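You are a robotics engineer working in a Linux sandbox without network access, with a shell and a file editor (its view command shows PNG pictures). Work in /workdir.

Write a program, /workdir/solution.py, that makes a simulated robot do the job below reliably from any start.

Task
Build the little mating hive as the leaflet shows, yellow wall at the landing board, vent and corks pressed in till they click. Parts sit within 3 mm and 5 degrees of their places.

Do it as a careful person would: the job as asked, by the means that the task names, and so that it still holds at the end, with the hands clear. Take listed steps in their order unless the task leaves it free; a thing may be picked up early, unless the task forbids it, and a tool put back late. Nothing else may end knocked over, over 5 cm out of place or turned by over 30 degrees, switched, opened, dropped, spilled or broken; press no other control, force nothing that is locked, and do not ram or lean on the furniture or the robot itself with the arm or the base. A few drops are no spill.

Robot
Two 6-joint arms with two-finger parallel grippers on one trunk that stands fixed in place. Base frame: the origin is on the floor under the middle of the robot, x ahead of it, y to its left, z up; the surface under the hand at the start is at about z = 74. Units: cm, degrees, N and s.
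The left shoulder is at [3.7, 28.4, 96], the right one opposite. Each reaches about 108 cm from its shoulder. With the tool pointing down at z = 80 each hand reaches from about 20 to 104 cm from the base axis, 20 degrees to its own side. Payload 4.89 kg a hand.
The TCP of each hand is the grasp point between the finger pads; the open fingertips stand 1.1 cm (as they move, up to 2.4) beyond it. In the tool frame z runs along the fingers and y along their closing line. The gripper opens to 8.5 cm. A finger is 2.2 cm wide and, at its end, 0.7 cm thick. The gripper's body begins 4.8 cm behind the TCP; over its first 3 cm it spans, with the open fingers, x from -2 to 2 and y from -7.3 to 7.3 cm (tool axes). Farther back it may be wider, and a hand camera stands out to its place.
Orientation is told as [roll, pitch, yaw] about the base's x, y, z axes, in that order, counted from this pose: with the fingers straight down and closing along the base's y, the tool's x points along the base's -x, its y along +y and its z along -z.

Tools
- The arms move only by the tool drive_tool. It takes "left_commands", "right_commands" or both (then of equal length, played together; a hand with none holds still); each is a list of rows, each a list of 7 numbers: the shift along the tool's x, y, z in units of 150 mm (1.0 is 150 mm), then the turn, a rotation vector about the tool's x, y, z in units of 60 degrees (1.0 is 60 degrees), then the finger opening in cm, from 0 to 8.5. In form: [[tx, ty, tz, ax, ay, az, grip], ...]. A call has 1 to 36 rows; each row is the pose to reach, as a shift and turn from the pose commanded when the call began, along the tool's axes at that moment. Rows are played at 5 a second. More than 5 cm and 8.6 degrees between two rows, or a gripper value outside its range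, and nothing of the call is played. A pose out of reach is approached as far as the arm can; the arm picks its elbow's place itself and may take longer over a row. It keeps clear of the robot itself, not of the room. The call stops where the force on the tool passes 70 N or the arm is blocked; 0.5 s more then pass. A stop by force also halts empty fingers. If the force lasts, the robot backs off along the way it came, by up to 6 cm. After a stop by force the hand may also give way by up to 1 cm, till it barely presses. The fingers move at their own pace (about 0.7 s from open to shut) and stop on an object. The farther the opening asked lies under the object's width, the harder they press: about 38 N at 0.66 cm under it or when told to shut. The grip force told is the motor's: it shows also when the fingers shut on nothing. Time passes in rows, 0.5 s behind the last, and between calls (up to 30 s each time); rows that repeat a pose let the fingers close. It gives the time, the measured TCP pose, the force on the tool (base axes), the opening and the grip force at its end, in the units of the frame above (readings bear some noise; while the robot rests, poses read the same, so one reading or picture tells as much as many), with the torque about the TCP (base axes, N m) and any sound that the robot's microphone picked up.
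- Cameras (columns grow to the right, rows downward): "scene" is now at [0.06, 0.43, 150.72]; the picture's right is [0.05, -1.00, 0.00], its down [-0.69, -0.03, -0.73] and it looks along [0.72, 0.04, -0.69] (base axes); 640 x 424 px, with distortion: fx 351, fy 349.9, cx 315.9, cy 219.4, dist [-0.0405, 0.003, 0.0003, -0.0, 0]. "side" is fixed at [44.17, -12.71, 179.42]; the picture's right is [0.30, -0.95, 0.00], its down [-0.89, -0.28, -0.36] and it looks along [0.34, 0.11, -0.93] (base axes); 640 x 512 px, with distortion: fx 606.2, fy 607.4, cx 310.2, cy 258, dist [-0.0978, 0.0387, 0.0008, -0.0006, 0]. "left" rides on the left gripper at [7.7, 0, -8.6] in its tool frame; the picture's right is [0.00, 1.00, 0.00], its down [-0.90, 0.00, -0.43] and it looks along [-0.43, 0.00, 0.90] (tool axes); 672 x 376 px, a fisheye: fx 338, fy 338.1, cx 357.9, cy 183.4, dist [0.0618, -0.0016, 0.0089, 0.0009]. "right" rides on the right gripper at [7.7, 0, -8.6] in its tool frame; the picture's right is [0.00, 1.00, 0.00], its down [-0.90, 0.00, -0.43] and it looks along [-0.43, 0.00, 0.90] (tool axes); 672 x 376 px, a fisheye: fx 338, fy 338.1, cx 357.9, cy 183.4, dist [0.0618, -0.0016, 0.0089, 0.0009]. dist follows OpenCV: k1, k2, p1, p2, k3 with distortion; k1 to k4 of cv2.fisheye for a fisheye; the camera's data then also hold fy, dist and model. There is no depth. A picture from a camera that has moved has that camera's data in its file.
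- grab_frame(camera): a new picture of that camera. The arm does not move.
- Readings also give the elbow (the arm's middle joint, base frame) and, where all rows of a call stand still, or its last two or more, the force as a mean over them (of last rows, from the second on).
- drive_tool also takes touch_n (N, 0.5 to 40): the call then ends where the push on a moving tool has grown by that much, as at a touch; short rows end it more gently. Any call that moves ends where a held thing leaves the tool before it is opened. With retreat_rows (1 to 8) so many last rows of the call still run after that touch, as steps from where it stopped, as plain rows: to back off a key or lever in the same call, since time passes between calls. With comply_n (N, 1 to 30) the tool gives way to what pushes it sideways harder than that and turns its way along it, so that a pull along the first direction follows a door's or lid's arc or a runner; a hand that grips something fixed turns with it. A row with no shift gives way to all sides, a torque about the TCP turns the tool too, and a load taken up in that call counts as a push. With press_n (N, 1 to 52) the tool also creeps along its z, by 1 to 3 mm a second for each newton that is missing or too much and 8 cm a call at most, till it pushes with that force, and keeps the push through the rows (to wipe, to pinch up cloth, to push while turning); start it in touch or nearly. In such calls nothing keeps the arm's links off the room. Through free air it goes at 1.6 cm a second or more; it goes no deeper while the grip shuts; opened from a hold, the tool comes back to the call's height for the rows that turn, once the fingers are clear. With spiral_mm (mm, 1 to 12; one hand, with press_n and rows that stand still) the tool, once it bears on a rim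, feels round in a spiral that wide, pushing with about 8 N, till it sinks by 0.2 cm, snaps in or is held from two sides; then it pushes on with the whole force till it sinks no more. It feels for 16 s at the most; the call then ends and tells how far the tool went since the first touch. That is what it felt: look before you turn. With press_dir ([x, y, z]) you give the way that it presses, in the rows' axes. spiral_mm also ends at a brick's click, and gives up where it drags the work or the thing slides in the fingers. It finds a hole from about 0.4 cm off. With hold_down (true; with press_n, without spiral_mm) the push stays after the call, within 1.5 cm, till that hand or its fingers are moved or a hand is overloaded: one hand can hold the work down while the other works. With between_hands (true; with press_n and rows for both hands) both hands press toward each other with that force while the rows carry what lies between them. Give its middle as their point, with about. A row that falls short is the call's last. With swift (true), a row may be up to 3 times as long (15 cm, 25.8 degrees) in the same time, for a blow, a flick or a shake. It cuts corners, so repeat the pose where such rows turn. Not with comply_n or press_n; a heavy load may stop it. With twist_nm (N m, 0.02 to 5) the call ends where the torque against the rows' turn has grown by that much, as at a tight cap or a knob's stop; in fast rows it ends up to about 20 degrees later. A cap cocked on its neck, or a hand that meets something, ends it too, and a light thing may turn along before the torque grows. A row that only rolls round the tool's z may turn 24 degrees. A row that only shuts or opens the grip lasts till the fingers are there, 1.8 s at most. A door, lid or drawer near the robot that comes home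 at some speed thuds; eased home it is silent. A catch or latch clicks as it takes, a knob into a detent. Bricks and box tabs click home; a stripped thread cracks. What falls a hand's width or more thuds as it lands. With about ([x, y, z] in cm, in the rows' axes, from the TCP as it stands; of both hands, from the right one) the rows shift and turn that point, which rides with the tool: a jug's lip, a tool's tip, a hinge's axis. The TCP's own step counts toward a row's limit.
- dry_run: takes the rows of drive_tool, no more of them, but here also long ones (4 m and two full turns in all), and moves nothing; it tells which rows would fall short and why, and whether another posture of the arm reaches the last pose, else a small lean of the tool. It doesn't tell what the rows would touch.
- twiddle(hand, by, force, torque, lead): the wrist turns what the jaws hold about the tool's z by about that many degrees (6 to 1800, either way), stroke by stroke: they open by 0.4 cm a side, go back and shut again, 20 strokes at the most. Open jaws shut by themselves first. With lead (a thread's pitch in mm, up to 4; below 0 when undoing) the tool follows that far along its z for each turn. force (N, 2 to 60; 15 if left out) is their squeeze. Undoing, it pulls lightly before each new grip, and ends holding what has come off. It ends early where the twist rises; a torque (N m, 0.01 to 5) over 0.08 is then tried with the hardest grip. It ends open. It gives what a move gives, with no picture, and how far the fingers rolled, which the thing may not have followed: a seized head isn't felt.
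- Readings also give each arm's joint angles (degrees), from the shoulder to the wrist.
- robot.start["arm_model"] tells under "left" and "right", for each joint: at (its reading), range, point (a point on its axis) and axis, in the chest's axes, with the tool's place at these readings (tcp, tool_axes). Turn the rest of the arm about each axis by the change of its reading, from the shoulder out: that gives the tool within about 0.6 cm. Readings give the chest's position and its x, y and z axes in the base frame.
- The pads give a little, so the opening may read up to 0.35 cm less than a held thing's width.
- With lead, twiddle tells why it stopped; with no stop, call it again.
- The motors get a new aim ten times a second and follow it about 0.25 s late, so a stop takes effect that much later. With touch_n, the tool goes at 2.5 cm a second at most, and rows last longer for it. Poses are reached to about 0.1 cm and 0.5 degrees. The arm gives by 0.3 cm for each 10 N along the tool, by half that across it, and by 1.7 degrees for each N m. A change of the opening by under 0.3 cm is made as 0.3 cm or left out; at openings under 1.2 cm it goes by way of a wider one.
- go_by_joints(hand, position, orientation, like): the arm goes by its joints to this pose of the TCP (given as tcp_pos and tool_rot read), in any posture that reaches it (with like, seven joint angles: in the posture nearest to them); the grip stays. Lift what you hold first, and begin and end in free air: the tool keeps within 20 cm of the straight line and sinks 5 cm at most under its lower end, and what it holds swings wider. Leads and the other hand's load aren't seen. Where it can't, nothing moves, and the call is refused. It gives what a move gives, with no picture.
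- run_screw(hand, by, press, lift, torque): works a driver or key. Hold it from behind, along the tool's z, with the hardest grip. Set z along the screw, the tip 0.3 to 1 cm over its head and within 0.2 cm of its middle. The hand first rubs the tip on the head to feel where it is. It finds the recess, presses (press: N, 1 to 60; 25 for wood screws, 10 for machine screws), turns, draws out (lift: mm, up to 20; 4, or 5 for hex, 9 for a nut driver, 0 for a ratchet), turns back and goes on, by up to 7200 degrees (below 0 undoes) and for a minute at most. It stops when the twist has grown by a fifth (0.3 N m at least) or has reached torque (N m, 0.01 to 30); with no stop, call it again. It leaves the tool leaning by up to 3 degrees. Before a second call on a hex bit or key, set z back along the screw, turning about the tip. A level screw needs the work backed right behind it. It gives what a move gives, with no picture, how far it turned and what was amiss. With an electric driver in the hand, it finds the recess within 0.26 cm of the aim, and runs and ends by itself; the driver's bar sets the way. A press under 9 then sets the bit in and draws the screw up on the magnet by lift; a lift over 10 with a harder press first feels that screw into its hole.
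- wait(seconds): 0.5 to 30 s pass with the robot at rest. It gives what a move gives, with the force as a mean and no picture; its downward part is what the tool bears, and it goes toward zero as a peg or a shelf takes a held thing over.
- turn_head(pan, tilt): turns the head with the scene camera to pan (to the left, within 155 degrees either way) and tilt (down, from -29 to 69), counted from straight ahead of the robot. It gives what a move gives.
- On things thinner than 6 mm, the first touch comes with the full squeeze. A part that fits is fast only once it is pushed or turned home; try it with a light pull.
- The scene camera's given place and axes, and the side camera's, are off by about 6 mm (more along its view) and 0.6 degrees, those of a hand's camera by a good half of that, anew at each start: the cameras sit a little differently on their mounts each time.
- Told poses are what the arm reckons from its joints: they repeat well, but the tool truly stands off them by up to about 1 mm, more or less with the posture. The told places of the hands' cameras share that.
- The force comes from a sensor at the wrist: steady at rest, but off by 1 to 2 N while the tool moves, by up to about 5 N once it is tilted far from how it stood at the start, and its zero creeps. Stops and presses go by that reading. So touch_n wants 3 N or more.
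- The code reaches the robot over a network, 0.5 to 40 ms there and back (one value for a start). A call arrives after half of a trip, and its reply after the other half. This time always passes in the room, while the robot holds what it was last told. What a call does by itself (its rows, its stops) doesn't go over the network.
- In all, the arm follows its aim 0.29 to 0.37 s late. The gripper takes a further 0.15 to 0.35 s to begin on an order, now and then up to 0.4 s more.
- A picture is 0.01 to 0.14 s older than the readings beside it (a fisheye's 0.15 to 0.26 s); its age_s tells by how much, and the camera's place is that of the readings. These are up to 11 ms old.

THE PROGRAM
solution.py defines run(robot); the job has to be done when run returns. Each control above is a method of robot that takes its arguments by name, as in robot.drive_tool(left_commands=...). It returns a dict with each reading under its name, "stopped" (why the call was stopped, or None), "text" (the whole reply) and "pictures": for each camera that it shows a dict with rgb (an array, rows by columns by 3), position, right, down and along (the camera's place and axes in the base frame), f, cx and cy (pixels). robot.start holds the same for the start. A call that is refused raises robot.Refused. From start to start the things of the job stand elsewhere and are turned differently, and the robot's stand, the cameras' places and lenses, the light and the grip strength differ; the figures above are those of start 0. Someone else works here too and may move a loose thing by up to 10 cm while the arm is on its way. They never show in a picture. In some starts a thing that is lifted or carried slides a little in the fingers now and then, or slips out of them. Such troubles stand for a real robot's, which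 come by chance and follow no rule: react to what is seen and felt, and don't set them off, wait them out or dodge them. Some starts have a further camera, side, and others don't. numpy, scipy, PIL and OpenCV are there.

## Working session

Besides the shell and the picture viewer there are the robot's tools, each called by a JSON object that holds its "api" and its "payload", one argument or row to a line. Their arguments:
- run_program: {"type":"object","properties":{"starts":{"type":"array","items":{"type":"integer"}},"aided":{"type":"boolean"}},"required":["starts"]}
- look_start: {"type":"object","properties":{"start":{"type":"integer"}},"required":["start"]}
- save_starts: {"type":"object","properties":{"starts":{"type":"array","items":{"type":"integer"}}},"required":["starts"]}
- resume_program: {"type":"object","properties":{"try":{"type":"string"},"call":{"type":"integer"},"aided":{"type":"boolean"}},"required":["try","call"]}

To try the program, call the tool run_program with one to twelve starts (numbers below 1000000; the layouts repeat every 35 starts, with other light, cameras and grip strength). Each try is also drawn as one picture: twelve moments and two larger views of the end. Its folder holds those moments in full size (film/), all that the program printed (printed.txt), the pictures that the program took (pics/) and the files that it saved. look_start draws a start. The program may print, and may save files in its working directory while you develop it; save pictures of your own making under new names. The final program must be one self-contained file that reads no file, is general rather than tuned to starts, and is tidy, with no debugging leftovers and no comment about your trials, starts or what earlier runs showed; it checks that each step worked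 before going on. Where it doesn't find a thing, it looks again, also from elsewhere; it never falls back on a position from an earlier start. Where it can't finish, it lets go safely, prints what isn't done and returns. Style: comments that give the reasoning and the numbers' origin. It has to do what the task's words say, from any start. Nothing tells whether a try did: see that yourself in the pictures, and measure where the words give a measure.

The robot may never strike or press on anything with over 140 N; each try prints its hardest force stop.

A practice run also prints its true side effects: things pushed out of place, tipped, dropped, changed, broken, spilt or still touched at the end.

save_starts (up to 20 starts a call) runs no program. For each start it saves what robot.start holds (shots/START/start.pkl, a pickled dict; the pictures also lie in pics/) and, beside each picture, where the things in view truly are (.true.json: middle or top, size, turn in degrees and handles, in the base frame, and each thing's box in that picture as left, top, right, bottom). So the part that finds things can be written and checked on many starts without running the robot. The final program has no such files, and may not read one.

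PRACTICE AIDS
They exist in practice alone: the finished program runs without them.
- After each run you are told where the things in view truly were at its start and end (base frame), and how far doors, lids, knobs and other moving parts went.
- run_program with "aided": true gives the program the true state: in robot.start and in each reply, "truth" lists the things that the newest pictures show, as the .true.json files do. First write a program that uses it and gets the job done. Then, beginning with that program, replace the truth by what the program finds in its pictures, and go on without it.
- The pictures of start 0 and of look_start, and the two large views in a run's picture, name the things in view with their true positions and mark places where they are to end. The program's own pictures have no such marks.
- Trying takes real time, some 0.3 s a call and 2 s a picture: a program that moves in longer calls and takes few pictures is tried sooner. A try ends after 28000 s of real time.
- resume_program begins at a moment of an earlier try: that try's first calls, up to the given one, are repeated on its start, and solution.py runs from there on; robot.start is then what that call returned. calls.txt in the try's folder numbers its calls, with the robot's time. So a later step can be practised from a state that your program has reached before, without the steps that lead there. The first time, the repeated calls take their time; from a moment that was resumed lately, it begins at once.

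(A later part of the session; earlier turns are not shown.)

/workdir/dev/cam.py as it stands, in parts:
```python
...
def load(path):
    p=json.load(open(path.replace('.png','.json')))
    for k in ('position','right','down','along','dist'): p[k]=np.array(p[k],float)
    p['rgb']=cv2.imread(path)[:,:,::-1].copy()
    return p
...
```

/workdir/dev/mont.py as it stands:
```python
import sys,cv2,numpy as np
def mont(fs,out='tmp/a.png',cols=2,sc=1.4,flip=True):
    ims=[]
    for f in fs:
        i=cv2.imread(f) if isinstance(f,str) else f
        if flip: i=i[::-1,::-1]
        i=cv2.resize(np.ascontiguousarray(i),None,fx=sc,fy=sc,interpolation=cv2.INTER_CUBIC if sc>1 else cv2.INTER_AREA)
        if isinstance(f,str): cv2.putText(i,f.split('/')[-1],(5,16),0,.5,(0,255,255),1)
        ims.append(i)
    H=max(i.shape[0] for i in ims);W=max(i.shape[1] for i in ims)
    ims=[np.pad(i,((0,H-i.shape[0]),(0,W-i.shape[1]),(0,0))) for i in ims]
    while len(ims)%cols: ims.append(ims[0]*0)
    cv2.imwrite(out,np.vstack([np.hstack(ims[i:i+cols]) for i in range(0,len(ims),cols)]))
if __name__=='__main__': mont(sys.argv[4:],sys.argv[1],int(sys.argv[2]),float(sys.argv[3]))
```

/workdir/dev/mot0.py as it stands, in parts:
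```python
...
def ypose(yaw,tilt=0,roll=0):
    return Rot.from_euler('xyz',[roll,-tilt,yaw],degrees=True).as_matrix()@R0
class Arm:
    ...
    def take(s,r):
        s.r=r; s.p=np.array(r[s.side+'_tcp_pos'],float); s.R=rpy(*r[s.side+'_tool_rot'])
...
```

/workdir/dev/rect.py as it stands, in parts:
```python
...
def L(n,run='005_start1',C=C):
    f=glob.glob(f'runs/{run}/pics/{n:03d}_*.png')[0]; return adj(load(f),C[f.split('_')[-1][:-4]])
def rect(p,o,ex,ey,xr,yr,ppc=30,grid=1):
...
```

```bash
cd /workdir; head -22 runs/006_start1/printed.txt | cut -c1-170; ls runs/006_start1/pics/*.png | xargs -n1 basename | tr '\n' ' '; F=(runs/006_start1/pics/*.png); python3 dev/mont.py tmp/a.png 2 1.2 ${F[5]} ${F[6]} ${F[7]} ${F[8]} ${F[9]} ${F[10]} ${F[11]} ${F[13]}
```

```text
pre 5.2 [84.16, -15.66, 91.97] [-0.1, 0.3, 0.0] F [0.0, 0.2, 0.0] [-0.03, -0.02, -0.01] gap 3.52 0.1 None []
wait 6.3 [84.16, -15.7, 91.99] [-0.1, 0.3, 0.0] F [0.3, 0.0, 0.2] [0.0, 0.03, 0.01] gap 3.52 0.0 None []
wait 7.3 [84.16, -15.7, 91.98] [-0.1, 0.3, 0.0] F [0.0, 0.0, 0.2] [0.01, -0.02, 0.0] gap 3.52 0.0 None []
corr 8.2 [84.24, -15.69, 91.97] [-0.1, -0.2, 0.0] F [-0.2, 0.3, -0.3] [-0.04, -0.04, 0.0] gap 3.52 0.0 None []
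corr 9.1 [84.17, -15.69, 92.05] [-0.1, -0.2, 0.0] F [0.3, -0.1, -0.5] [0.02, 0.03, 0.0] gap 3.52 0.1 None []
+.03x 10.0 [84.18, -15.7, 92.03] [-0.1, -0.2, 0.0] F [0.2, 0.1, -0.5] [-0.01, 0.01, -0.01] gap 3.52 0.1 None []
+.03y 10.9 [84.18, -15.7, 92.03] [-0.1, -0.2, 0.0] F [0.2, 0.0, -0.4] [0.0, 0.02, -0.01] gap 3.52 0.0 None []
back 11.8 [84.18, -15.7, 92.03] [-0.1, -0.2, 0.0] F [0.2, 0.1, -0.5] [-0.01, 0.01, -0.01] gap 3.52 0.0 None []
down 13.6 [84.18, -15.68, 84.22] [0.3, 0.1, 0.0] F [0.0, 0.1, 0.5] [-0.01, 0.0, 0.01] gap 3.52 0.1 None []
shut 15.1 [84.18, -15.68, 84.23] [0.2, 0.1, 0.0] F [0.2, 0.1, 0.5] [0.0, -0.01, 0.0] gap 1.0 39.4 None []
lift 17.6 [84.2, -15.66, 96.22] [0.3, 0.1, 0.0] F [0.1, -0.1, -1.3] [0.01, 0.01, -0.02] gap 1.0 39.7 None []
front 20.0 [66.02, -15.01, 99.94] [0.3, 0.1, 0.0] F [0.6, -0.4, -1.3] [0.09, 0.08, 0.01] gap 1.0 39.4 None []
left [69, -14.5, 93] 20 -90 55 [ 69.   -6.9 100.4] 60.7 
left [66, -15, 106] 30 -90 60 [ 66.    3.  114.9] 59.3 
left [69, -14.5, 93] 19 -60 45 [ 66.3  -9.9 101.2] 56.9 
left [69, -14.5, 93] 22 -115 30 [ 71.2  -9.7 104.3] 76.3 
over 42.3 [84.25, -15.75, 96.15] [-0.3, 0.1, 0.0] F [0.0, 0.2, -0.5] [-0.01, 0.0, 0.0] gap 1.0 39.6 None []
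set 48.1 [84.29, -15.64, 84.24] [0.2, -0.1, 0.0] F [0.4, -0.3, 1.2] [0.03, 0.15, 0.0] gap 1.0 39.9 stopped in row 12 (right hand): the force on the tool changed by as muc
touch8.5 60.6 [62.05, -42.01, 75.1] [0.0, -0.3, 0.1] F [0.5, -0.5, 1.4] [0.08, 0.05, 0.0] gap 8.52 0.4 stopped in row 15 (right hand): the force on the tool changed by as
 wait 61.6 [62.04, -42.01, 75.11] [-0.1, -0.3, 0.0] F [-0.1, -0.2, 0.7] [0.03, -0.02, 0.02] gap 8.52 0.4 None []
touch5.4 67.5 [62.06, -42.03, 76.01] [0.0, 0.1, 0.1] F [0.1, -0.1, 1.0] [0.03, 0.01, 0.02] gap 5.44 0.3 stopped in row 10 (right hand): the force on the tool changed by a
 wait 68.5 [62.06, -42.03, 76.02] [-0.1, 0.1, 0.0] F [0.1, -0.3, 0.8] [0.04, 0.0, 0.01] gap 5.44 0.1 None []
000_left.png 000_right.png 000_scene.png 000_side.png 012_right.png 015_right.png 018_right.png 023_left.png 025_left.png 027_left.png 030_left.png 079_left.png 080_right.png 083_left.png 084_right.png 096_left.png 097_scene.png 099_scene.png 
```

View /workdir/tmp/a.png

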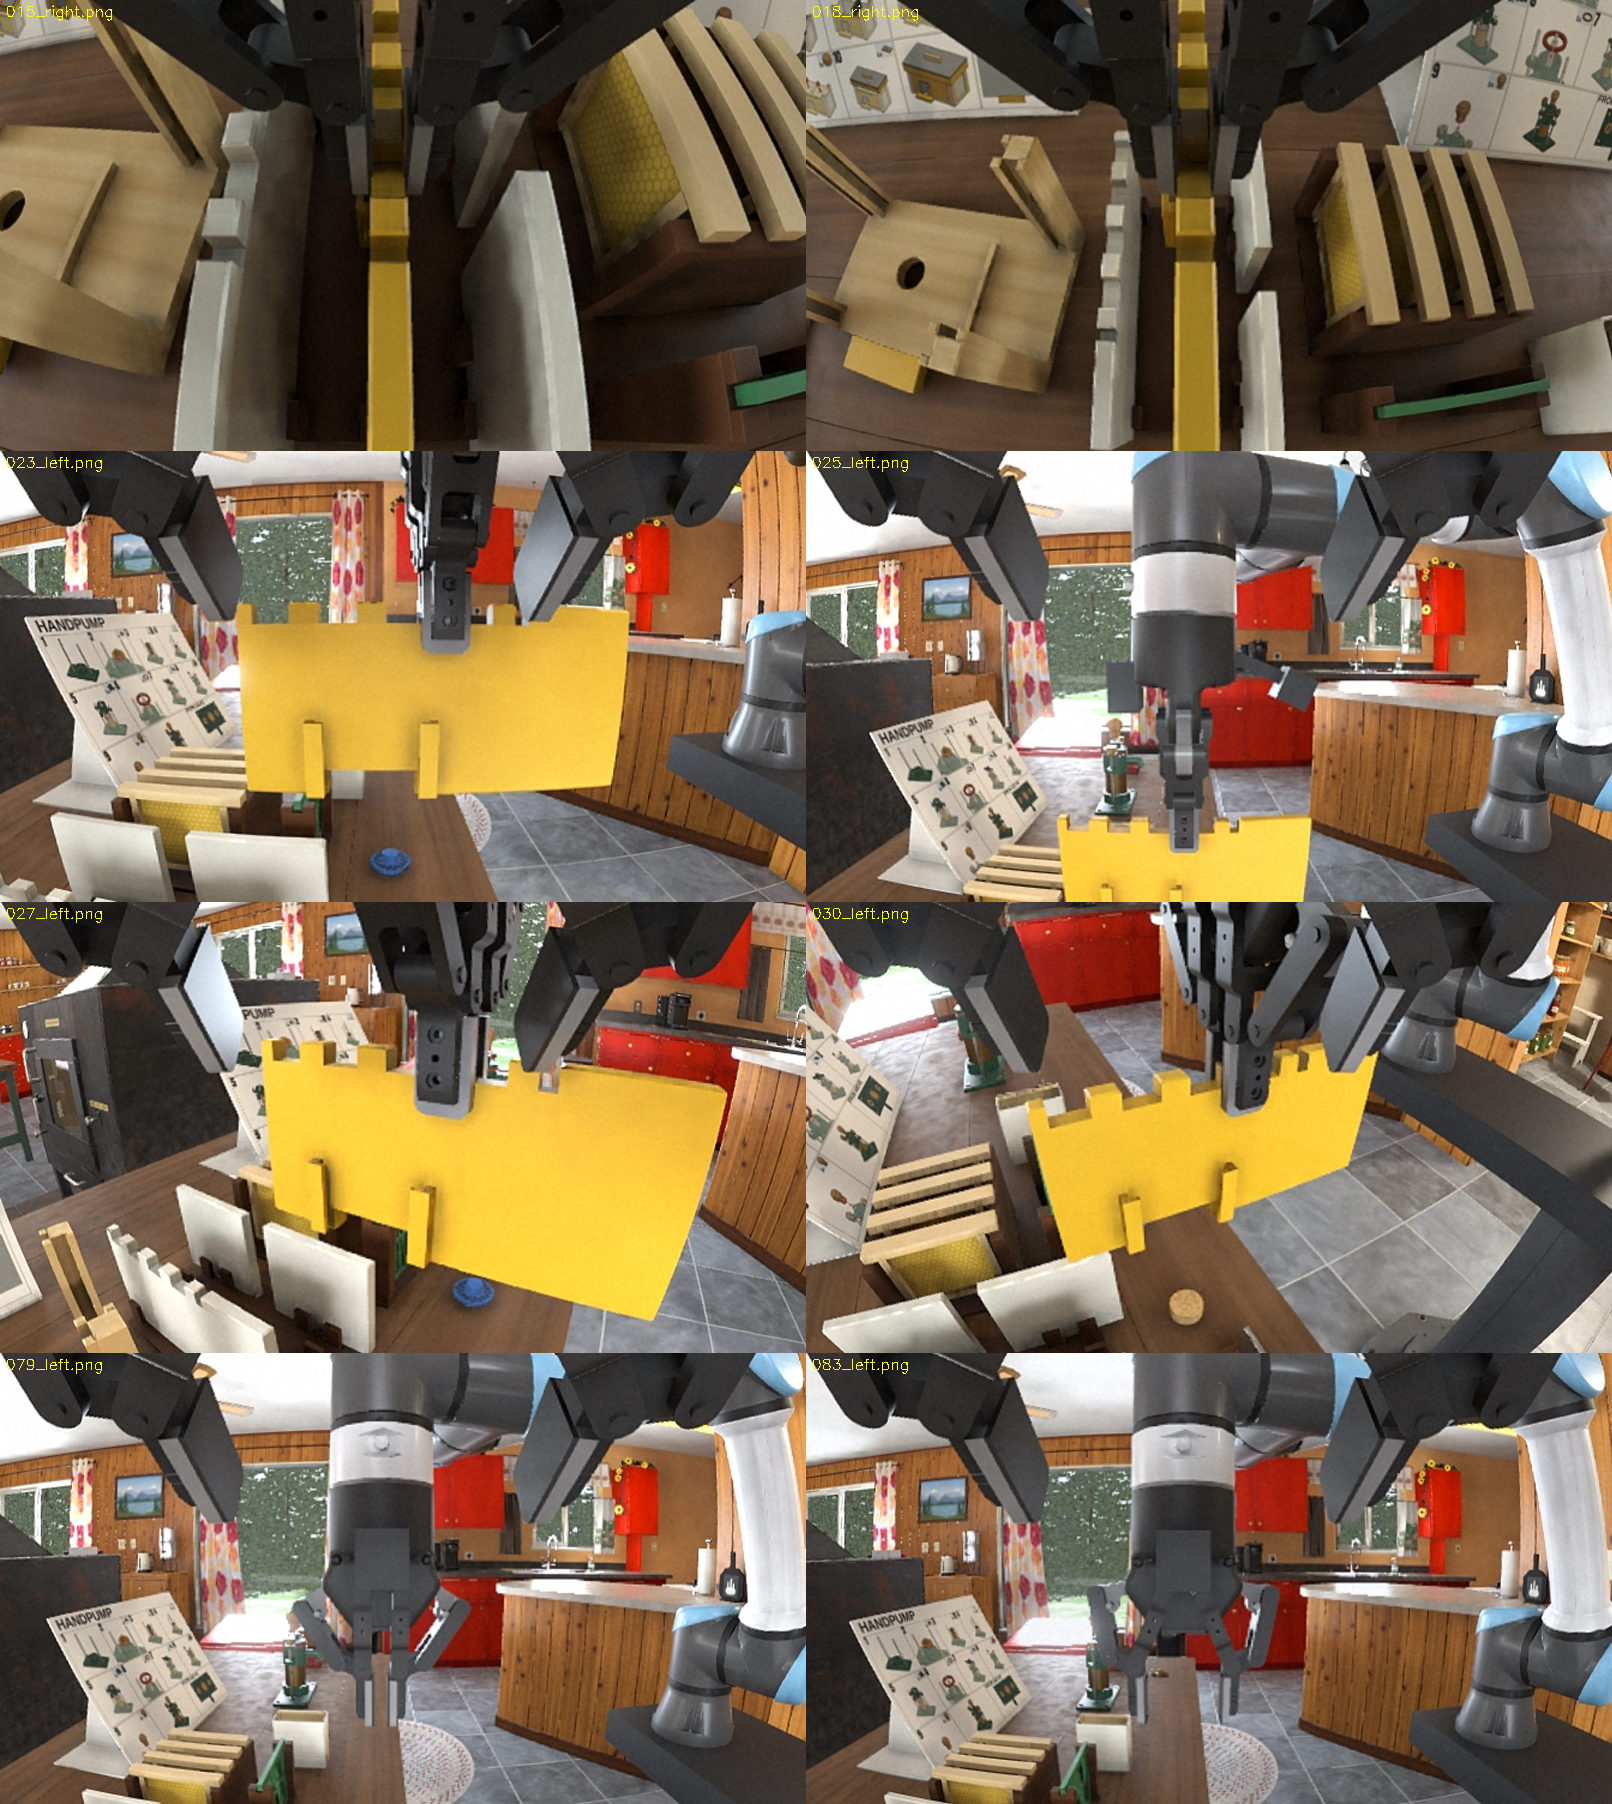

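```bash
cd /workdir
python3 - <<'E'
import sys; sys.path.insert(0,'dev')
from rect import *
X,Y,Z=np.eye(3); k=dict(run='006_start1')
o=np.array([66.04,-15.01,74.5+99.94-84.23])
ims=[rect(L(23,**k),o+1.3*Y,-X,Z,(-8,2),(-1,6),75),rect(L(30,**k),o+4*Z,-X,-Y,(-8,2),(-3,2),75),
 rect(L(79,**k),[62,-15,100],-X,Z,(-9,9),(-3,14),38),rect(L(25,**k),[66.02,-15.01,99.94],-X,Z,(-8,12),(-3,14),38)]
mont(ims,'tmp/a.png',2,1,False)
E
```

```text
(no output)
```

View /workdir/tmp/a.png

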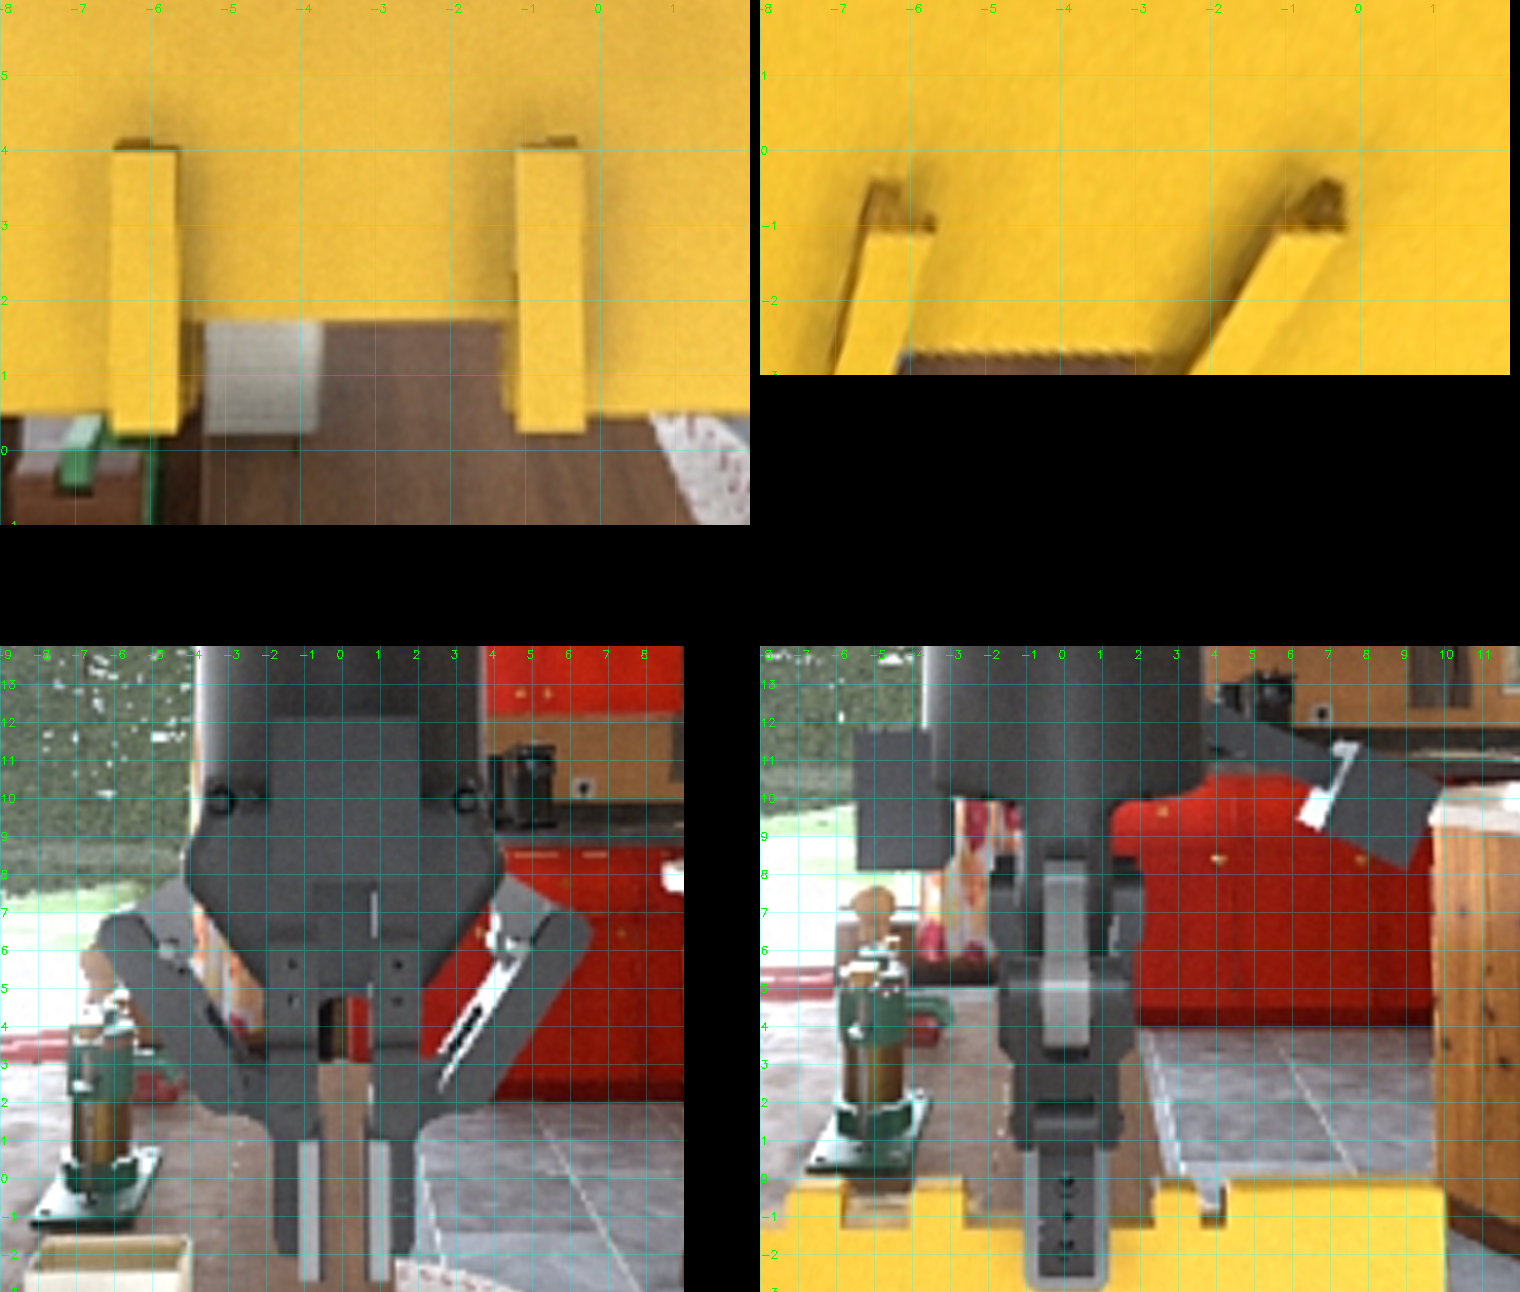

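```bash
cd /workdir
cat dev/mot0.py > solution.py; cat >> solution.py <<'E'
def run(robot):
    A=Arm(robot,'right'); cp=A.p.copy(); cR=A.R.copy(); rng=np.random.default_rng(0)
    def go(p,R,n=None,hold=1,tag='',**kw):
        nonlocal cp,cR
        d=cR.T@(p-cp); w=Rot.from_matrix(cR.T@R).as_rotvec(degrees=True)
        n=n or int(max(1,np.ceil(np.linalg.norm(d)/4),np.ceil(np.linalg.norm(w)/8)))
        rows=[[*map(float,d*k/n/15),*map(float,w*k/n/60),1.] for k in range(1,n+1)]
        A.take(robot.drive_tool(right_commands=rows+rows[-1:]*hold,**kw)); cp,cR=p.copy(),R.copy()
        e=Rot.from_matrix(A.R@R.T).as_rotvec(degrees=True)
        print(tag,(cR@d).round(2),'err',(A.p-p).round(2),e.round(1),'tip',(A.p+10*A.R[:,2]-p-10*R[:,2]).round(2)[:2],A.r['right_contact_force'])
    for yaw in (0,90):
        p=np.array([68,-5,100.]); R=ypose(yaw,8)
        go(p,R,tag='arrive'); go(p,R,tag='still',hold=4)
        for k in range(5): p=p+[0,0,-.4]; go(p,R,n=2,tag='down')
        for k in range(5): p=p+[0,.03,0]; go(p,R,tag='y')
        for k in range(4): p=p+[0,-.03,0]; go(p,R,tag='-y')
        for k in range(4): p=p+[.03,0,0]; go(p,R,tag='x')
        for k in range(4): p=p+[-.03,0,0]; go(p,R,tag='-x')
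        for k in range(4): R=Rot.from_euler('z',.1,degrees=True).as_matrix()@R; go(p,R,tag='yaw')
        for k in range(4): R=Rot.from_euler('z',-.1,degrees=True).as_matrix()@R; go(p,R,tag='-yaw')
        for k in range(2): p=p+[0,0,-2]; go(p,R,n=5,tag='touch',touch_n=4)
        for k in range(2): p=p+[0,0,2]; go(p,R,n=2,tag='up')
E
```

```text
(no output)
```

{"api": "run_program", "payload": {
  "starts": [1],
  "aided": true
}}

```text
start 1: the program ran to its end; ended at 91 s after 72 calls; force stops 0; side effects: none; picture: runs/007_start1/film.png
truly, at the start (base frame, cm): hive floor middle [84.4, 5.9, 80.9], turned -99.0 degrees; yellow front wall middle [84.2, -15.3, 79.3], turned 180.0 degrees; white long wall middle [84.2, -11.1, 79.3], turned -180.0 degrees; end wall middle [77.8, -19.9, 79.3], turned -90.0 degrees; end wall middle [90.6, -19.9, 79.3], turned -90.0 degrees; comb frame middle [87.0, -26.8, 80.0], turned -90.0 degrees; comb frame middle [87.0, -30.4, 80.0], turned -90.0 degrees; comb frame middle [87.0, -34.0, 80.0], turned -90.0 degrees; comb frame middle [87.0, -37.6, 80.0], turned -90.0 degrees; queen excluder middle [75.8, -32.2, 79.4], turned 0.0 degrees; feeder tub middle [75.4, -49.7, 78.7], turned 91.0 degrees; entrance gate middle [65.2, -9.0, 77.2], turned -90.0 degrees; crown board middle [73.1, 28.6, 75.1], turned -1.0 degrees; hive roof middle [80.6, 44.9, 76.9], turned -3.0 degrees; vent insert middle [67.8, -31.1, 75.0], turned -122.0 degrees; cork stopper middle [65.1, 13.8, 75.0], turned 27.0 degrees
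truly, at the end (base frame, cm): hive floor middle [84.4, 5.9, 80.9], turned -99.0 degrees; yellow front wall middle [84.2, -15.3, 79.3], turned 180.0 degrees; white long wall middle [84.2, -11.1, 79.3], turned -180.0 degrees; end wall middle [77.8, -19.9, 79.3], turned -90.0 degrees; end wall middle [90.6, -19.9, 79.3], turned -90.0 degrees; comb frame middle [87.0, -26.8, 80.0], turned -90.0 degrees; comb frame middle [87.0, -30.4, 80.0], turned -90.0 degrees; comb frame middle [87.0, -34.0, 80.0], turned -90.0 degrees; comb frame middle [87.0, -37.6, 80.0], turned -90.0 degrees; queen excluder middle [75.8, -32.2, 79.4], turned 0.0 degrees; feeder tub middle [75.4, -49.7, 78.7], turned 91.0 degrees; entrance gate middle [65.2, -9.0, 77.2], turned -90.0 degrees; crown board middle [73.1, 28.6, 75.1], turned -1.0 degrees; hive roof middle [80.6, 44.9, 76.9], turned -3.0 degrees; vent insert middle [67.8, -31.1, 75.0], turned -122.0 degrees; cork stopper middle [65.1, 13.8, 75.0], turned 27.0 degrees
.06 -0.1 ] [0.0, -0.1, 0.9]
y [0.   0.03 0.  ] err [-0.03 -0.01 -0.06] [-0.1  0.1 -0.1] tip [-0.05 -0.03] [-0.1, 0.0, 0.6]
y [0.   0.03 0.  ] err [-0.03 -0.05 -0.06] [ 0.   0.1 -0.1] tip [-0.05 -0.05] [-0.5, -0.1, 0.6]
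-y [-0.   -0.03 -0.  ] err [-0.02 -0.02 -0.06] [ 0.   0.1 -0.1] tip [-0.04 -0.02] [-0.3, -0.1, 0.7]
-y [-0.   -0.03 -0.  ] err [-0.03  0.01 -0.06] [-0.1  0.1 -0.1] tip [-0.05 -0.01] [-0.1, -0.2, 0.7]
-y [-0.   -0.03 -0.  ] err [-0.05 -0.06 -0.09] [ 0.   0.1 -0.1] tip [-0.07 -0.06] [0.3, 0.1, 0.4]
-y [-0.   -0.03 -0.  ] err [-0.05 -0.03 -0.09] [-0.1  0.1 -0.1] tip [-0.07 -0.05] [0.3, 0.2, 0.0]
x [ 0.03  0.   -0.  ] err [-0.08 -0.03 -0.09] [ 0.   0.1 -0.1] tip [-0.1  -0.03] [0.3, 0.2, 0.3]
x [ 0.03  0.   -0.  ] err [-0.03 -0.01 -0.06] [-0.1  0.1 -0.1] tip [-0.05 -0.03] [0.1, -0.4, 0.3]
x [ 0.03  0.   -0.  ] err [-0.06 -0.01 -0.06] [ 0.   0.1 -0.1] tip [-0.08 -0.01] [0.2, 0.0, 0.4]
x [ 0.03  0.   -0.  ] err [-0.09 -0.01 -0.06] [-0.1  0.1 -0.1] tip [-0.11 -0.03] [0.3, -0.3, 0.2]
-x [-0.03 -0.    0.  ] err [-0.06 -0.01 -0.06] [ 0.   0.1 -0.1] tip [-0.08 -0.01] [0.1, -0.3, 0.3]
-x [-0.03 -0.    0.  ] err [-0.03 -0.01 -0.06] [-0.1  0.1 -0.1] tip [-0.05 -0.03] [0.3, -0.2, 0.6]
-x [-0.03 -0.    0.  ] err [ 0.   -0.01 -0.06] [ 0.   0.1 -0.1] tip [-0.02 -0.01] [0.3, 0.0, 0.4]
-x [-0.03 -0.    0.  ] err [ 0.03 -0.01 -0.06] [ 0.   0.1 -0.1] tip [ 0.01 -0.01] [0.1, 0.0, 0.5]
yaw [0. 0. 0.] err [ 0.03 -0.01 -0.06] [-0.1  0.1 -0.2] tip [ 0.02 -0.03] [0.2, -0.1, 0.3]
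yaw [0. 0. 0.] err [-0.06  0.   -0.05] [-0.   0.1 -0.3] tip [-0.07  0.  ] [0.0, -0.1, 0.2]
yaw [0. 0. 0.] err [-0.06 -0.01 -0.05] [-0.   0.1  0.1] tip [-0.08 -0.01] [0.2, -0.1, 0.3]
yaw [0. 0. 0.] err [-0.06 -0.01 -0.05] [-0.   0.1  0. ] tip [-0.08 -0.01] [0.2, -0.1, 0.2]
-yaw [0. 0. 0.] err [-0.06 -0.01 -0.05] [-0.   0.1  0.1] tip [-0.08 -0.01] [0.4, -0.2, 0.4]
-yaw [0. 0. 0.] err [-0.06 -0.01 -0.05] [-0.   0.1  0.2] tip [-0.08 -0.01] [0.3, 0.1, 0.5]
-yaw [0. 0. 0.] err [-0.06  0.   -0.05] [ 0.   0.1 -0.2] tip [-0.07  0.  ] [0.1, -0.1, 0.2]
-yaw [0. 0. 0.] err [-0.06 -0.01 -0.05] [ 0.   0.1 -0.1] tip [-0.08 -0.01] [0.2, 0.1, 0.1]
touch [ 0.  0. -2.] err [ 0.02  0.   -0.02] [ 0.   0.1 -0.1] tip [0. 0.] [0.0, -0.1, 0.7]
touch [ 0.  0. -2.] err [ 0.   -0.03 -0.04] [ 0.   0.1 -0.1] tip [-0.02 -0.03] [0.1, 0.1, 0.6]
up [-0. -0.  2.] err [ 0.   -0.01 -0.03] [ 0.   0.1 -0.1] tip [-0.02 -0.01] [0.2, -0.3, -0.4]
up [-0. -0.  2.] err [-0.04 -0.04 -0.03] [ 0.   0.1 -0.1] tip [-0.06 -0.04] [0.2, 0.2, 0.1]
```

```bash
cd /workdir; cat runs/007_start1/printed.txt | tr -s ' ' | head -40
```

```text
arrive [ 7.06 30.21 -8.11] err [-0.01 0.01 -0.01] [-0. 0. -0.2] tip [-0.01 0.01] [0.2, 0.0, 0.4]
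still [0. 0. 0.] err [ 0. -0.02 -0.01] [ 0.1 -0.1 -0.2] tip [ 0.02 -0.01] [-0.1, 0.1, 0.2]
down [ 0. 0. -0.4] err [0.01 0. 0.01] [ 0.1 -0.1 -0.2] tip [0.03 0.01] [-0.1, 0.4, 0.5]
down [ 0. 0. -0.4] err [ 0.01 -0.01 0.05] [ 0.1 -0.1 -0.2] tip [0.03 0. ] [-0.1, 0.0, 0.3]
down [ 0. 0. -0.4] err [-0.01 -0.04 -0.04] [ 0.1 -0. -0.2] tip [-0.01 -0.03] [0.2, 0.4, 0.3]
down [ 0. 0. -0.4] err [-0.02 -0.01 0.01] [ 0.1 -0.1 -0.2] tip [-0. 0.] [0.3, 0.4, 0.4]
down [ 0. 0. -0.4] err [-0.03 -0.01 -0.04] [ 0.1 -0.1 -0.2] tip [-0.01 0. ] [0.0, 0.1, 0.2]
y [0. 0.03 0. ] err [-0.03 -0.04 -0.04] [ 0.1 -0.1 -0.2] tip [-0.01 -0.03] [-0.2, 0.1, 0.3]
y [0. 0.03 0. ] err [-0.01 0.02 -0.05] [ 0.1 -0.1 -0.2] tip [0.01 0.03] [0.4, 0.0, 0.4]
y [0. 0.03 0. ] err [ 0. -0.01 -0.05] [ 0.1 -0.1 -0.2] tip [0.02 0. ] [0.2, -0.1, 0.4]
y [0. 0.03 0. ] err [-0.01 -0.04 -0.05] [ 0.1 -0.1 -0.2] tip [ 0.01 -0.03] [0.2, 0.1, 0.3]
y [0. 0.03 0. ] err [-0.01 0.02 -0.05] [ 0.1 -0.1 -0.2] tip [0.01 0.03] [0.3, 0.2, 0.5]
-y [ 0. -0.03 0. ] err [-0.01 0.05 -0.05] [ 0.1 -0.1 -0.2] tip [0.01 0.06] [0.2, -0.1, 0.2]
-y [ 0. -0.03 0. ] err [-0.01 -0.03 -0.05] [ 0.1 -0.1 -0.2] tip [ 0.01 -0.02] [0.1, 0.1, 0.5]
-y [ 0. -0.03 0. ] err [-0.01 0.01 -0.05] [ 0.1 -0.1 -0.2] tip [0.01 0.02] [0.1, -0.1, 0.4]
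-y [ 0. -0.03 0. ] err [-0.01 0.04 -0.05] [ 0.1 -0.1 -0.2] tip [0.01 0.05] [-0.1, 0.2, 0.4]
x [0.03 0. 0. ] err [-0.04 0.04 -0.05] [ 0.1 -0.1 -0.2] tip [-0.02 0.05] [0.1, 0.0, 0.3]
x [0.03 0. 0. ] err [-0.07 0.04 -0.05] [ 0.1 -0.1 -0.2] tip [-0.05 0.05] [0.1, 0.2, 0.3]
x [0.03 0. 0. ] err [ 0.01 0.03 -0.06] [ 0.1 -0.1 -0.2] tip [0.03 0.04] [0.0, 0.2, 0.5]
x [0.03 0. 0. ] err [-0.02 0.03 -0.06] [ 0.1 -0.1 -0.2] tip [-0. 0.04] [-0.1, 0.2, 0.4]
-x [-0.03 0. -0. ] err [ 0.01 0.03 -0.06] [ 0.1 -0.1 -0.2] tip [0.03 0.04] [0.1, 0.3, 0.2]
-x [-0.03 0. -0. ] err [ 0.04 0.03 -0.06] [ 0.1 -0.1 -0.2] tip [0.06 0.04] [0.2, 0.3, 0.2]
-x [-0.03 0. -0. ] err [-0.05 0.06 -0.05] [ 0.1 -0.1 -0.2] tip [-0.03 0.07] [0.1, 0.2, 0.2]
-x [-0.03 0. -0. ] err [-0.01 0.06 -0.06] [ 0.1 -0.1 -0.2] tip [0.01 0.07] [0.2, 0.1, 0.3]
yaw [0. 0. 0.] err [-0.01 0.06 -0.06] [ 0.1 -0.1 -0.3] tip [0.01 0.07] [0.3, 0.3, 0.3]
yaw [0. 0. 0.] err [-0.01 0.05 -0.05] [ 0.1 -0.1 0.1] tip [0.01 0.07] [0.4, 0.6, -0.1]
yaw [0. 0. 0.] err [-0.01 0.05 -0.05] [ 0.1 -0.1 0. ] tip [0.01 0.07] [0.3, 0.4, 0.1]
yaw [0. 0. 0.] err [-0.01 0.05 -0.05] [ 0.1 -0.1 -0.1] tip [0.01 0.07] [0.3, 0.4, -0.1]
-yaw [0. 0. 0.] err [-0.01 0.05 -0.05] [ 0.1 -0.1 0. ] tip [0.01 0.07] [0.3, 0.2, 0.2]
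-yaw [0. 0. 0.] err [-0.01 0.05 -0.05] [ 0.1 -0.1 0.1] tip [0.01 0.07] [0.5, 0.3, 0.1]
-yaw [0. 0. 0.] err [-0.01 0.05 -0.05] [ 0.1 -0.1 0.2] tip [0.01 0.07] [0.0, 0.4, -0.1]
-yaw [0. 0. 0.] err [-0.01 0.05 -0.05] [ 0.1 -0.1 0.3] tip [0.01 0.07] [0.2, 0.2, 0.2]
touch [ 0. -0. -2.] err [-0.01 0.05 -0.04] [0.1 0. 0.3] tip [-0.01 0.07] [-0.2, 0.7, 0.1]
touch [ 0. -0. -2.] err [-0.07 -0.01 -0.04] [ 0.1 -0.1 0.3] tip [-0.05 0.01] [0.7, 0.4, 0.6]
up [-0. 0. 2.] err [-0.08 -0.01 -0.06] [ 0.1 -0.1 0.3] tip [-0.06 0.01] [0.1, 0.2, -0.8]
up [-0. 0. 2.] err [-0.06 -0.01 -0.02] [ 0.1 -0.1 0.3] tip [-0.04 0.01] [0.3, 0.2, -0.5]
arrive [ 0.03 -0. 2. ] err [-0.03 0. -0.02] [0. 0.1 0. ] tip [-0.05 -0. ] [-0.1, 0.0, 0.2]
still [0. 0. 0.] err [-0.03 0. -0.02] [-0.1 0.1 -0.1] tip [-0.05 -0.02] [-0.1, 0.1, -0.1]
down [ 0. 0. -0.4] err [-0.03 0.01 0.01] [-0.1 0.1 -0.1] tip [-0.05 -0.01] [0.4, 0.0, 0.6]
down [ 0. 0. -0.4] err [-0.04 0.01 -0.07] [-0.1 0.1 -0.1] tip [-0.06 -0.01] [0.3, 0.3, 0.5]
```

```bash
cd /workdir; cat dev/mot0.py > solution.py; cat >> solution.py <<'E'
def run(robot):
    A=Arm(robot,'right'); cp=A.p.copy(); cR=A.R.copy(); rng=np.random.default_rng(0); log=[]
    def go(p,R,n=None,hold=1,tag='',**kw):
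        nonlocal cp,cR
        d=cR.T@(p-cp); w=Rot.from_matrix(cR.T@R).as_rotvec(degrees=True)
        n=n or int(max(1,np.ceil(np.linalg.norm(d)/4),np.ceil(np.linalg.norm(w)/8)))
        rows=[[*map(float,d*k/n/15),*map(float,w*k/n/60),1.] for k in range(1,n+1)]
        A.take(robot.drive_tool(right_commands=rows+rows[-1:]*hold,**kw)); cp,cR=p.copy(),R.copy()
        log.append((tag,p,R,A.p,A.R,A.r['right_joint angles']))
    p=np.array([68,-5,100.]); R=ypose(35,20)
    go(p,R,tag='arrive')
    for ax in range(3):
        for k in range(16): p=p+.025*R[:,ax]*(1 if k<11 else -1); go(p,R,tag=f't{ax}')
    for ax in range(3):
        for k in range(16): R=R@Rot.from_rotvec(np.eye(3)[ax]*.125*(1 if k<11 else -1),degrees=True).as_matrix(); go(p,R,tag=f'r{ax}')
    for k in range(10):
        go(p+rng.uniform(-2,2,3),R@Rot.from_rotvec(rng.uniform(-4,4,3),degrees=True).as_matrix(),tag='away'); go(p,R,tag='back')
    pickle.dump(log,open('servo.pkl','wb'))
E
```

```text
(no output)
```

{"api": "run_program", "payload": {
  "starts": [1]
}}

```text
start 1: the program ran to its end; ended at 131 s after 117 calls; force stops 0; side effects: none; picture: runs/008_start1/film.png
truly, at the start (base frame, cm): hive floor middle [84.4, 5.9, 80.9], turned -99.0 degrees; yellow front wall middle [84.2, -15.3, 79.3], turned 180.0 degrees; white long wall middle [84.2, -11.1, 79.3], turned -180.0 degrees; end wall middle [77.8, -19.9, 79.3], turned -90.0 degrees; end wall middle [90.6, -19.9, 79.3], turned -90.0 degrees; comb frame middle [87.0, -26.8, 80.0], turned -90.0 degrees; comb frame middle [87.0, -30.4, 80.0], turned -90.0 degrees; comb frame middle [87.0, -34.0, 80.0], turned -90.0 degrees; comb frame middle [87.0, -37.6, 80.0], turned -90.0 degrees; queen excluder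 middle [75.8, -32.2, 79.4], turned 0.0 degrees; feeder tub middle [75.4, -49.7, 78.7], turned 91.0 degrees; entrance gate middle [65.2, -9.0, 77.2], turned -90.0 degrees; crown board middle [73.1, 28.6, 75.1], turned -1.0 degrees; hive roof middle [80.6, 44.9, 76.9], turned -3.0 degrees; vent insert middle [67.8, -31.1, 75.0], turned -122.0 degrees; cork stopper middle [65.1, 13.8, 75.0], turned 27.0 degrees
truly, at the end (base frame, cm): hive floor middle [84.4, 5.9, 80.9], turned -99.0 degrees; yellow front wall middle [84.2, -15.3, 79.3], turned 180.0 degrees; white long wall middle [84.2, -11.1, 79.3], turned -180.0 degrees; end wall middle [77.8, -19.9, 79.3], turned -90.0 degrees; end wall middle [90.6, -19.9, 79.3], turned -90.0 degrees; comb frame middle [87.0, -26.8, 80.0], turned -90.0 degrees; comb frame middle [87.0, -30.4, 80.0], turned -90.0 degrees; comb frame middle [87.0, -34.0, 80.0], turned -90.0 degrees; comb frame middle [87.0, -37.6, 80.0], turned -90.0 degrees; queen excluder middle [75.8, -32.2, 79.4], turned 0.0 degrees; feeder tub middle [75.4, -49.7, 78.7], turned 91.0 degrees; entrance gate middle [65.2, -9.0, 77.2], turned -90.0 degrees; crown board middle [73.1, 28.6, 75.1], turned -1.0 degrees; hive roof middle [80.6, 44.9, 76.9], turned -3.0 degrees; vent insert middle [67.8, -31.1, 75.0], turned -122.0 degrees; cork stopper middle [65.1, 13.8, 75.0], turned 27.0 degrees
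```

```bash
cd /workdir; python3 - <<'E'
import pickle,numpy as np,glob
from scipy.spatial.transform import Rotation as Rot
np.set_printoptions(linewidth=200,suppress=True)
log=pickle.load(open(glob.glob('runs/008_start1/**/servo.pkl',recursive=True)[0],'rb'))
_,p0,R0,a0,A0,_=log[0]
for tag in ('t0','t1','t2','r0','r1','r2','back'):
    L=[l for l in log if l[0]==tag]
    t=np.array([R0.T@(l[3]-a0) for l in L]); r=np.array([Rot.from_matrix(A0.T@l[4]).as_rotvec(degrees=True) for l in L])
    print(tag)
    if tag[0]!='r': print((t.T*100).round().astype(int))
    if tag[0]!='t': print((r.T*100).round().astype(int))
E
```

```text
t0
[[ 1  1  1  1 10 10 10 10 10 23 23 23 23 23 23 23]
 [-2 -2 -2 -2 -3 -3 -3 -3 -3 -3 -3 -3 -3 -3 -3 -3]
 [-2 -1 -2 -2 -3 -2 -2 -2 -2  0  1  0  0  0  0  0]]
t1
[[15 15 15 15 15 15 13 13 13 13 17 17 17 17 12 12]
 [ 7  6  6  6  6  6 12 12 13 13 20 20 20 20 14 14]
 [ 3  2  3  3  3  3  6  7  7  7  5  5  5  6  8  8]]
t2
[[12 12 12 14 14 14 14 12 12 14 14 14 11 12 12 12]
 [14 14 14 14 14 14 14 11 11 12 12 11 13 13 13 11]
 [ 8  8  8 15 15 15 15 22 22 33 33 33 29 30 30 19]]
r0
[[  3  47  47  47  47  90  90  90  90 126 126 126 126  90  90  90]
 [-10 -10 -10 -10 -10 -10 -10 -10 -10  20  20  20  20 -10 -10 -10]
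 [  9  -9  -9  -9  -9 -28 -28 -28 -28 -38 -38 -38 -38 -28 -28 -28]]
r1
[[ 90  90  53  53 100 100 100  63  63  63  63  63  63  63  63 100]
 [-10 -10  30  30  60  60  60 100 100 100 100 100 100 100 100  60]
 [-28 -28 -19 -19 -29 -29 -29 -19 -19 -19 -19 -19 -19 -19 -19 -29]]
r2
[[100 100 117 117 117 117  83  83  83 100 100 100 100  83  83  83]
 [ 60  60  60  60  60  60  60  60  60  60  60  60  60  60  60  60]
 [-29 -29  18  18  18  18  66  66  66 113 113 113 113  66  66  66]]
back
[[14 10 10 12 12 11 12 12 14 15]
 [10 11  7  9 14 14 11  9  9 12]
 [20 15 17 21 18 19 18 15 16 17]]
[[73 80 97 87 73 87 67 93 67 67]
 [70 60 70 70 70 60 60 60 60 60]
 [66 28 75 75 66 75 47 66 47 47]]
```

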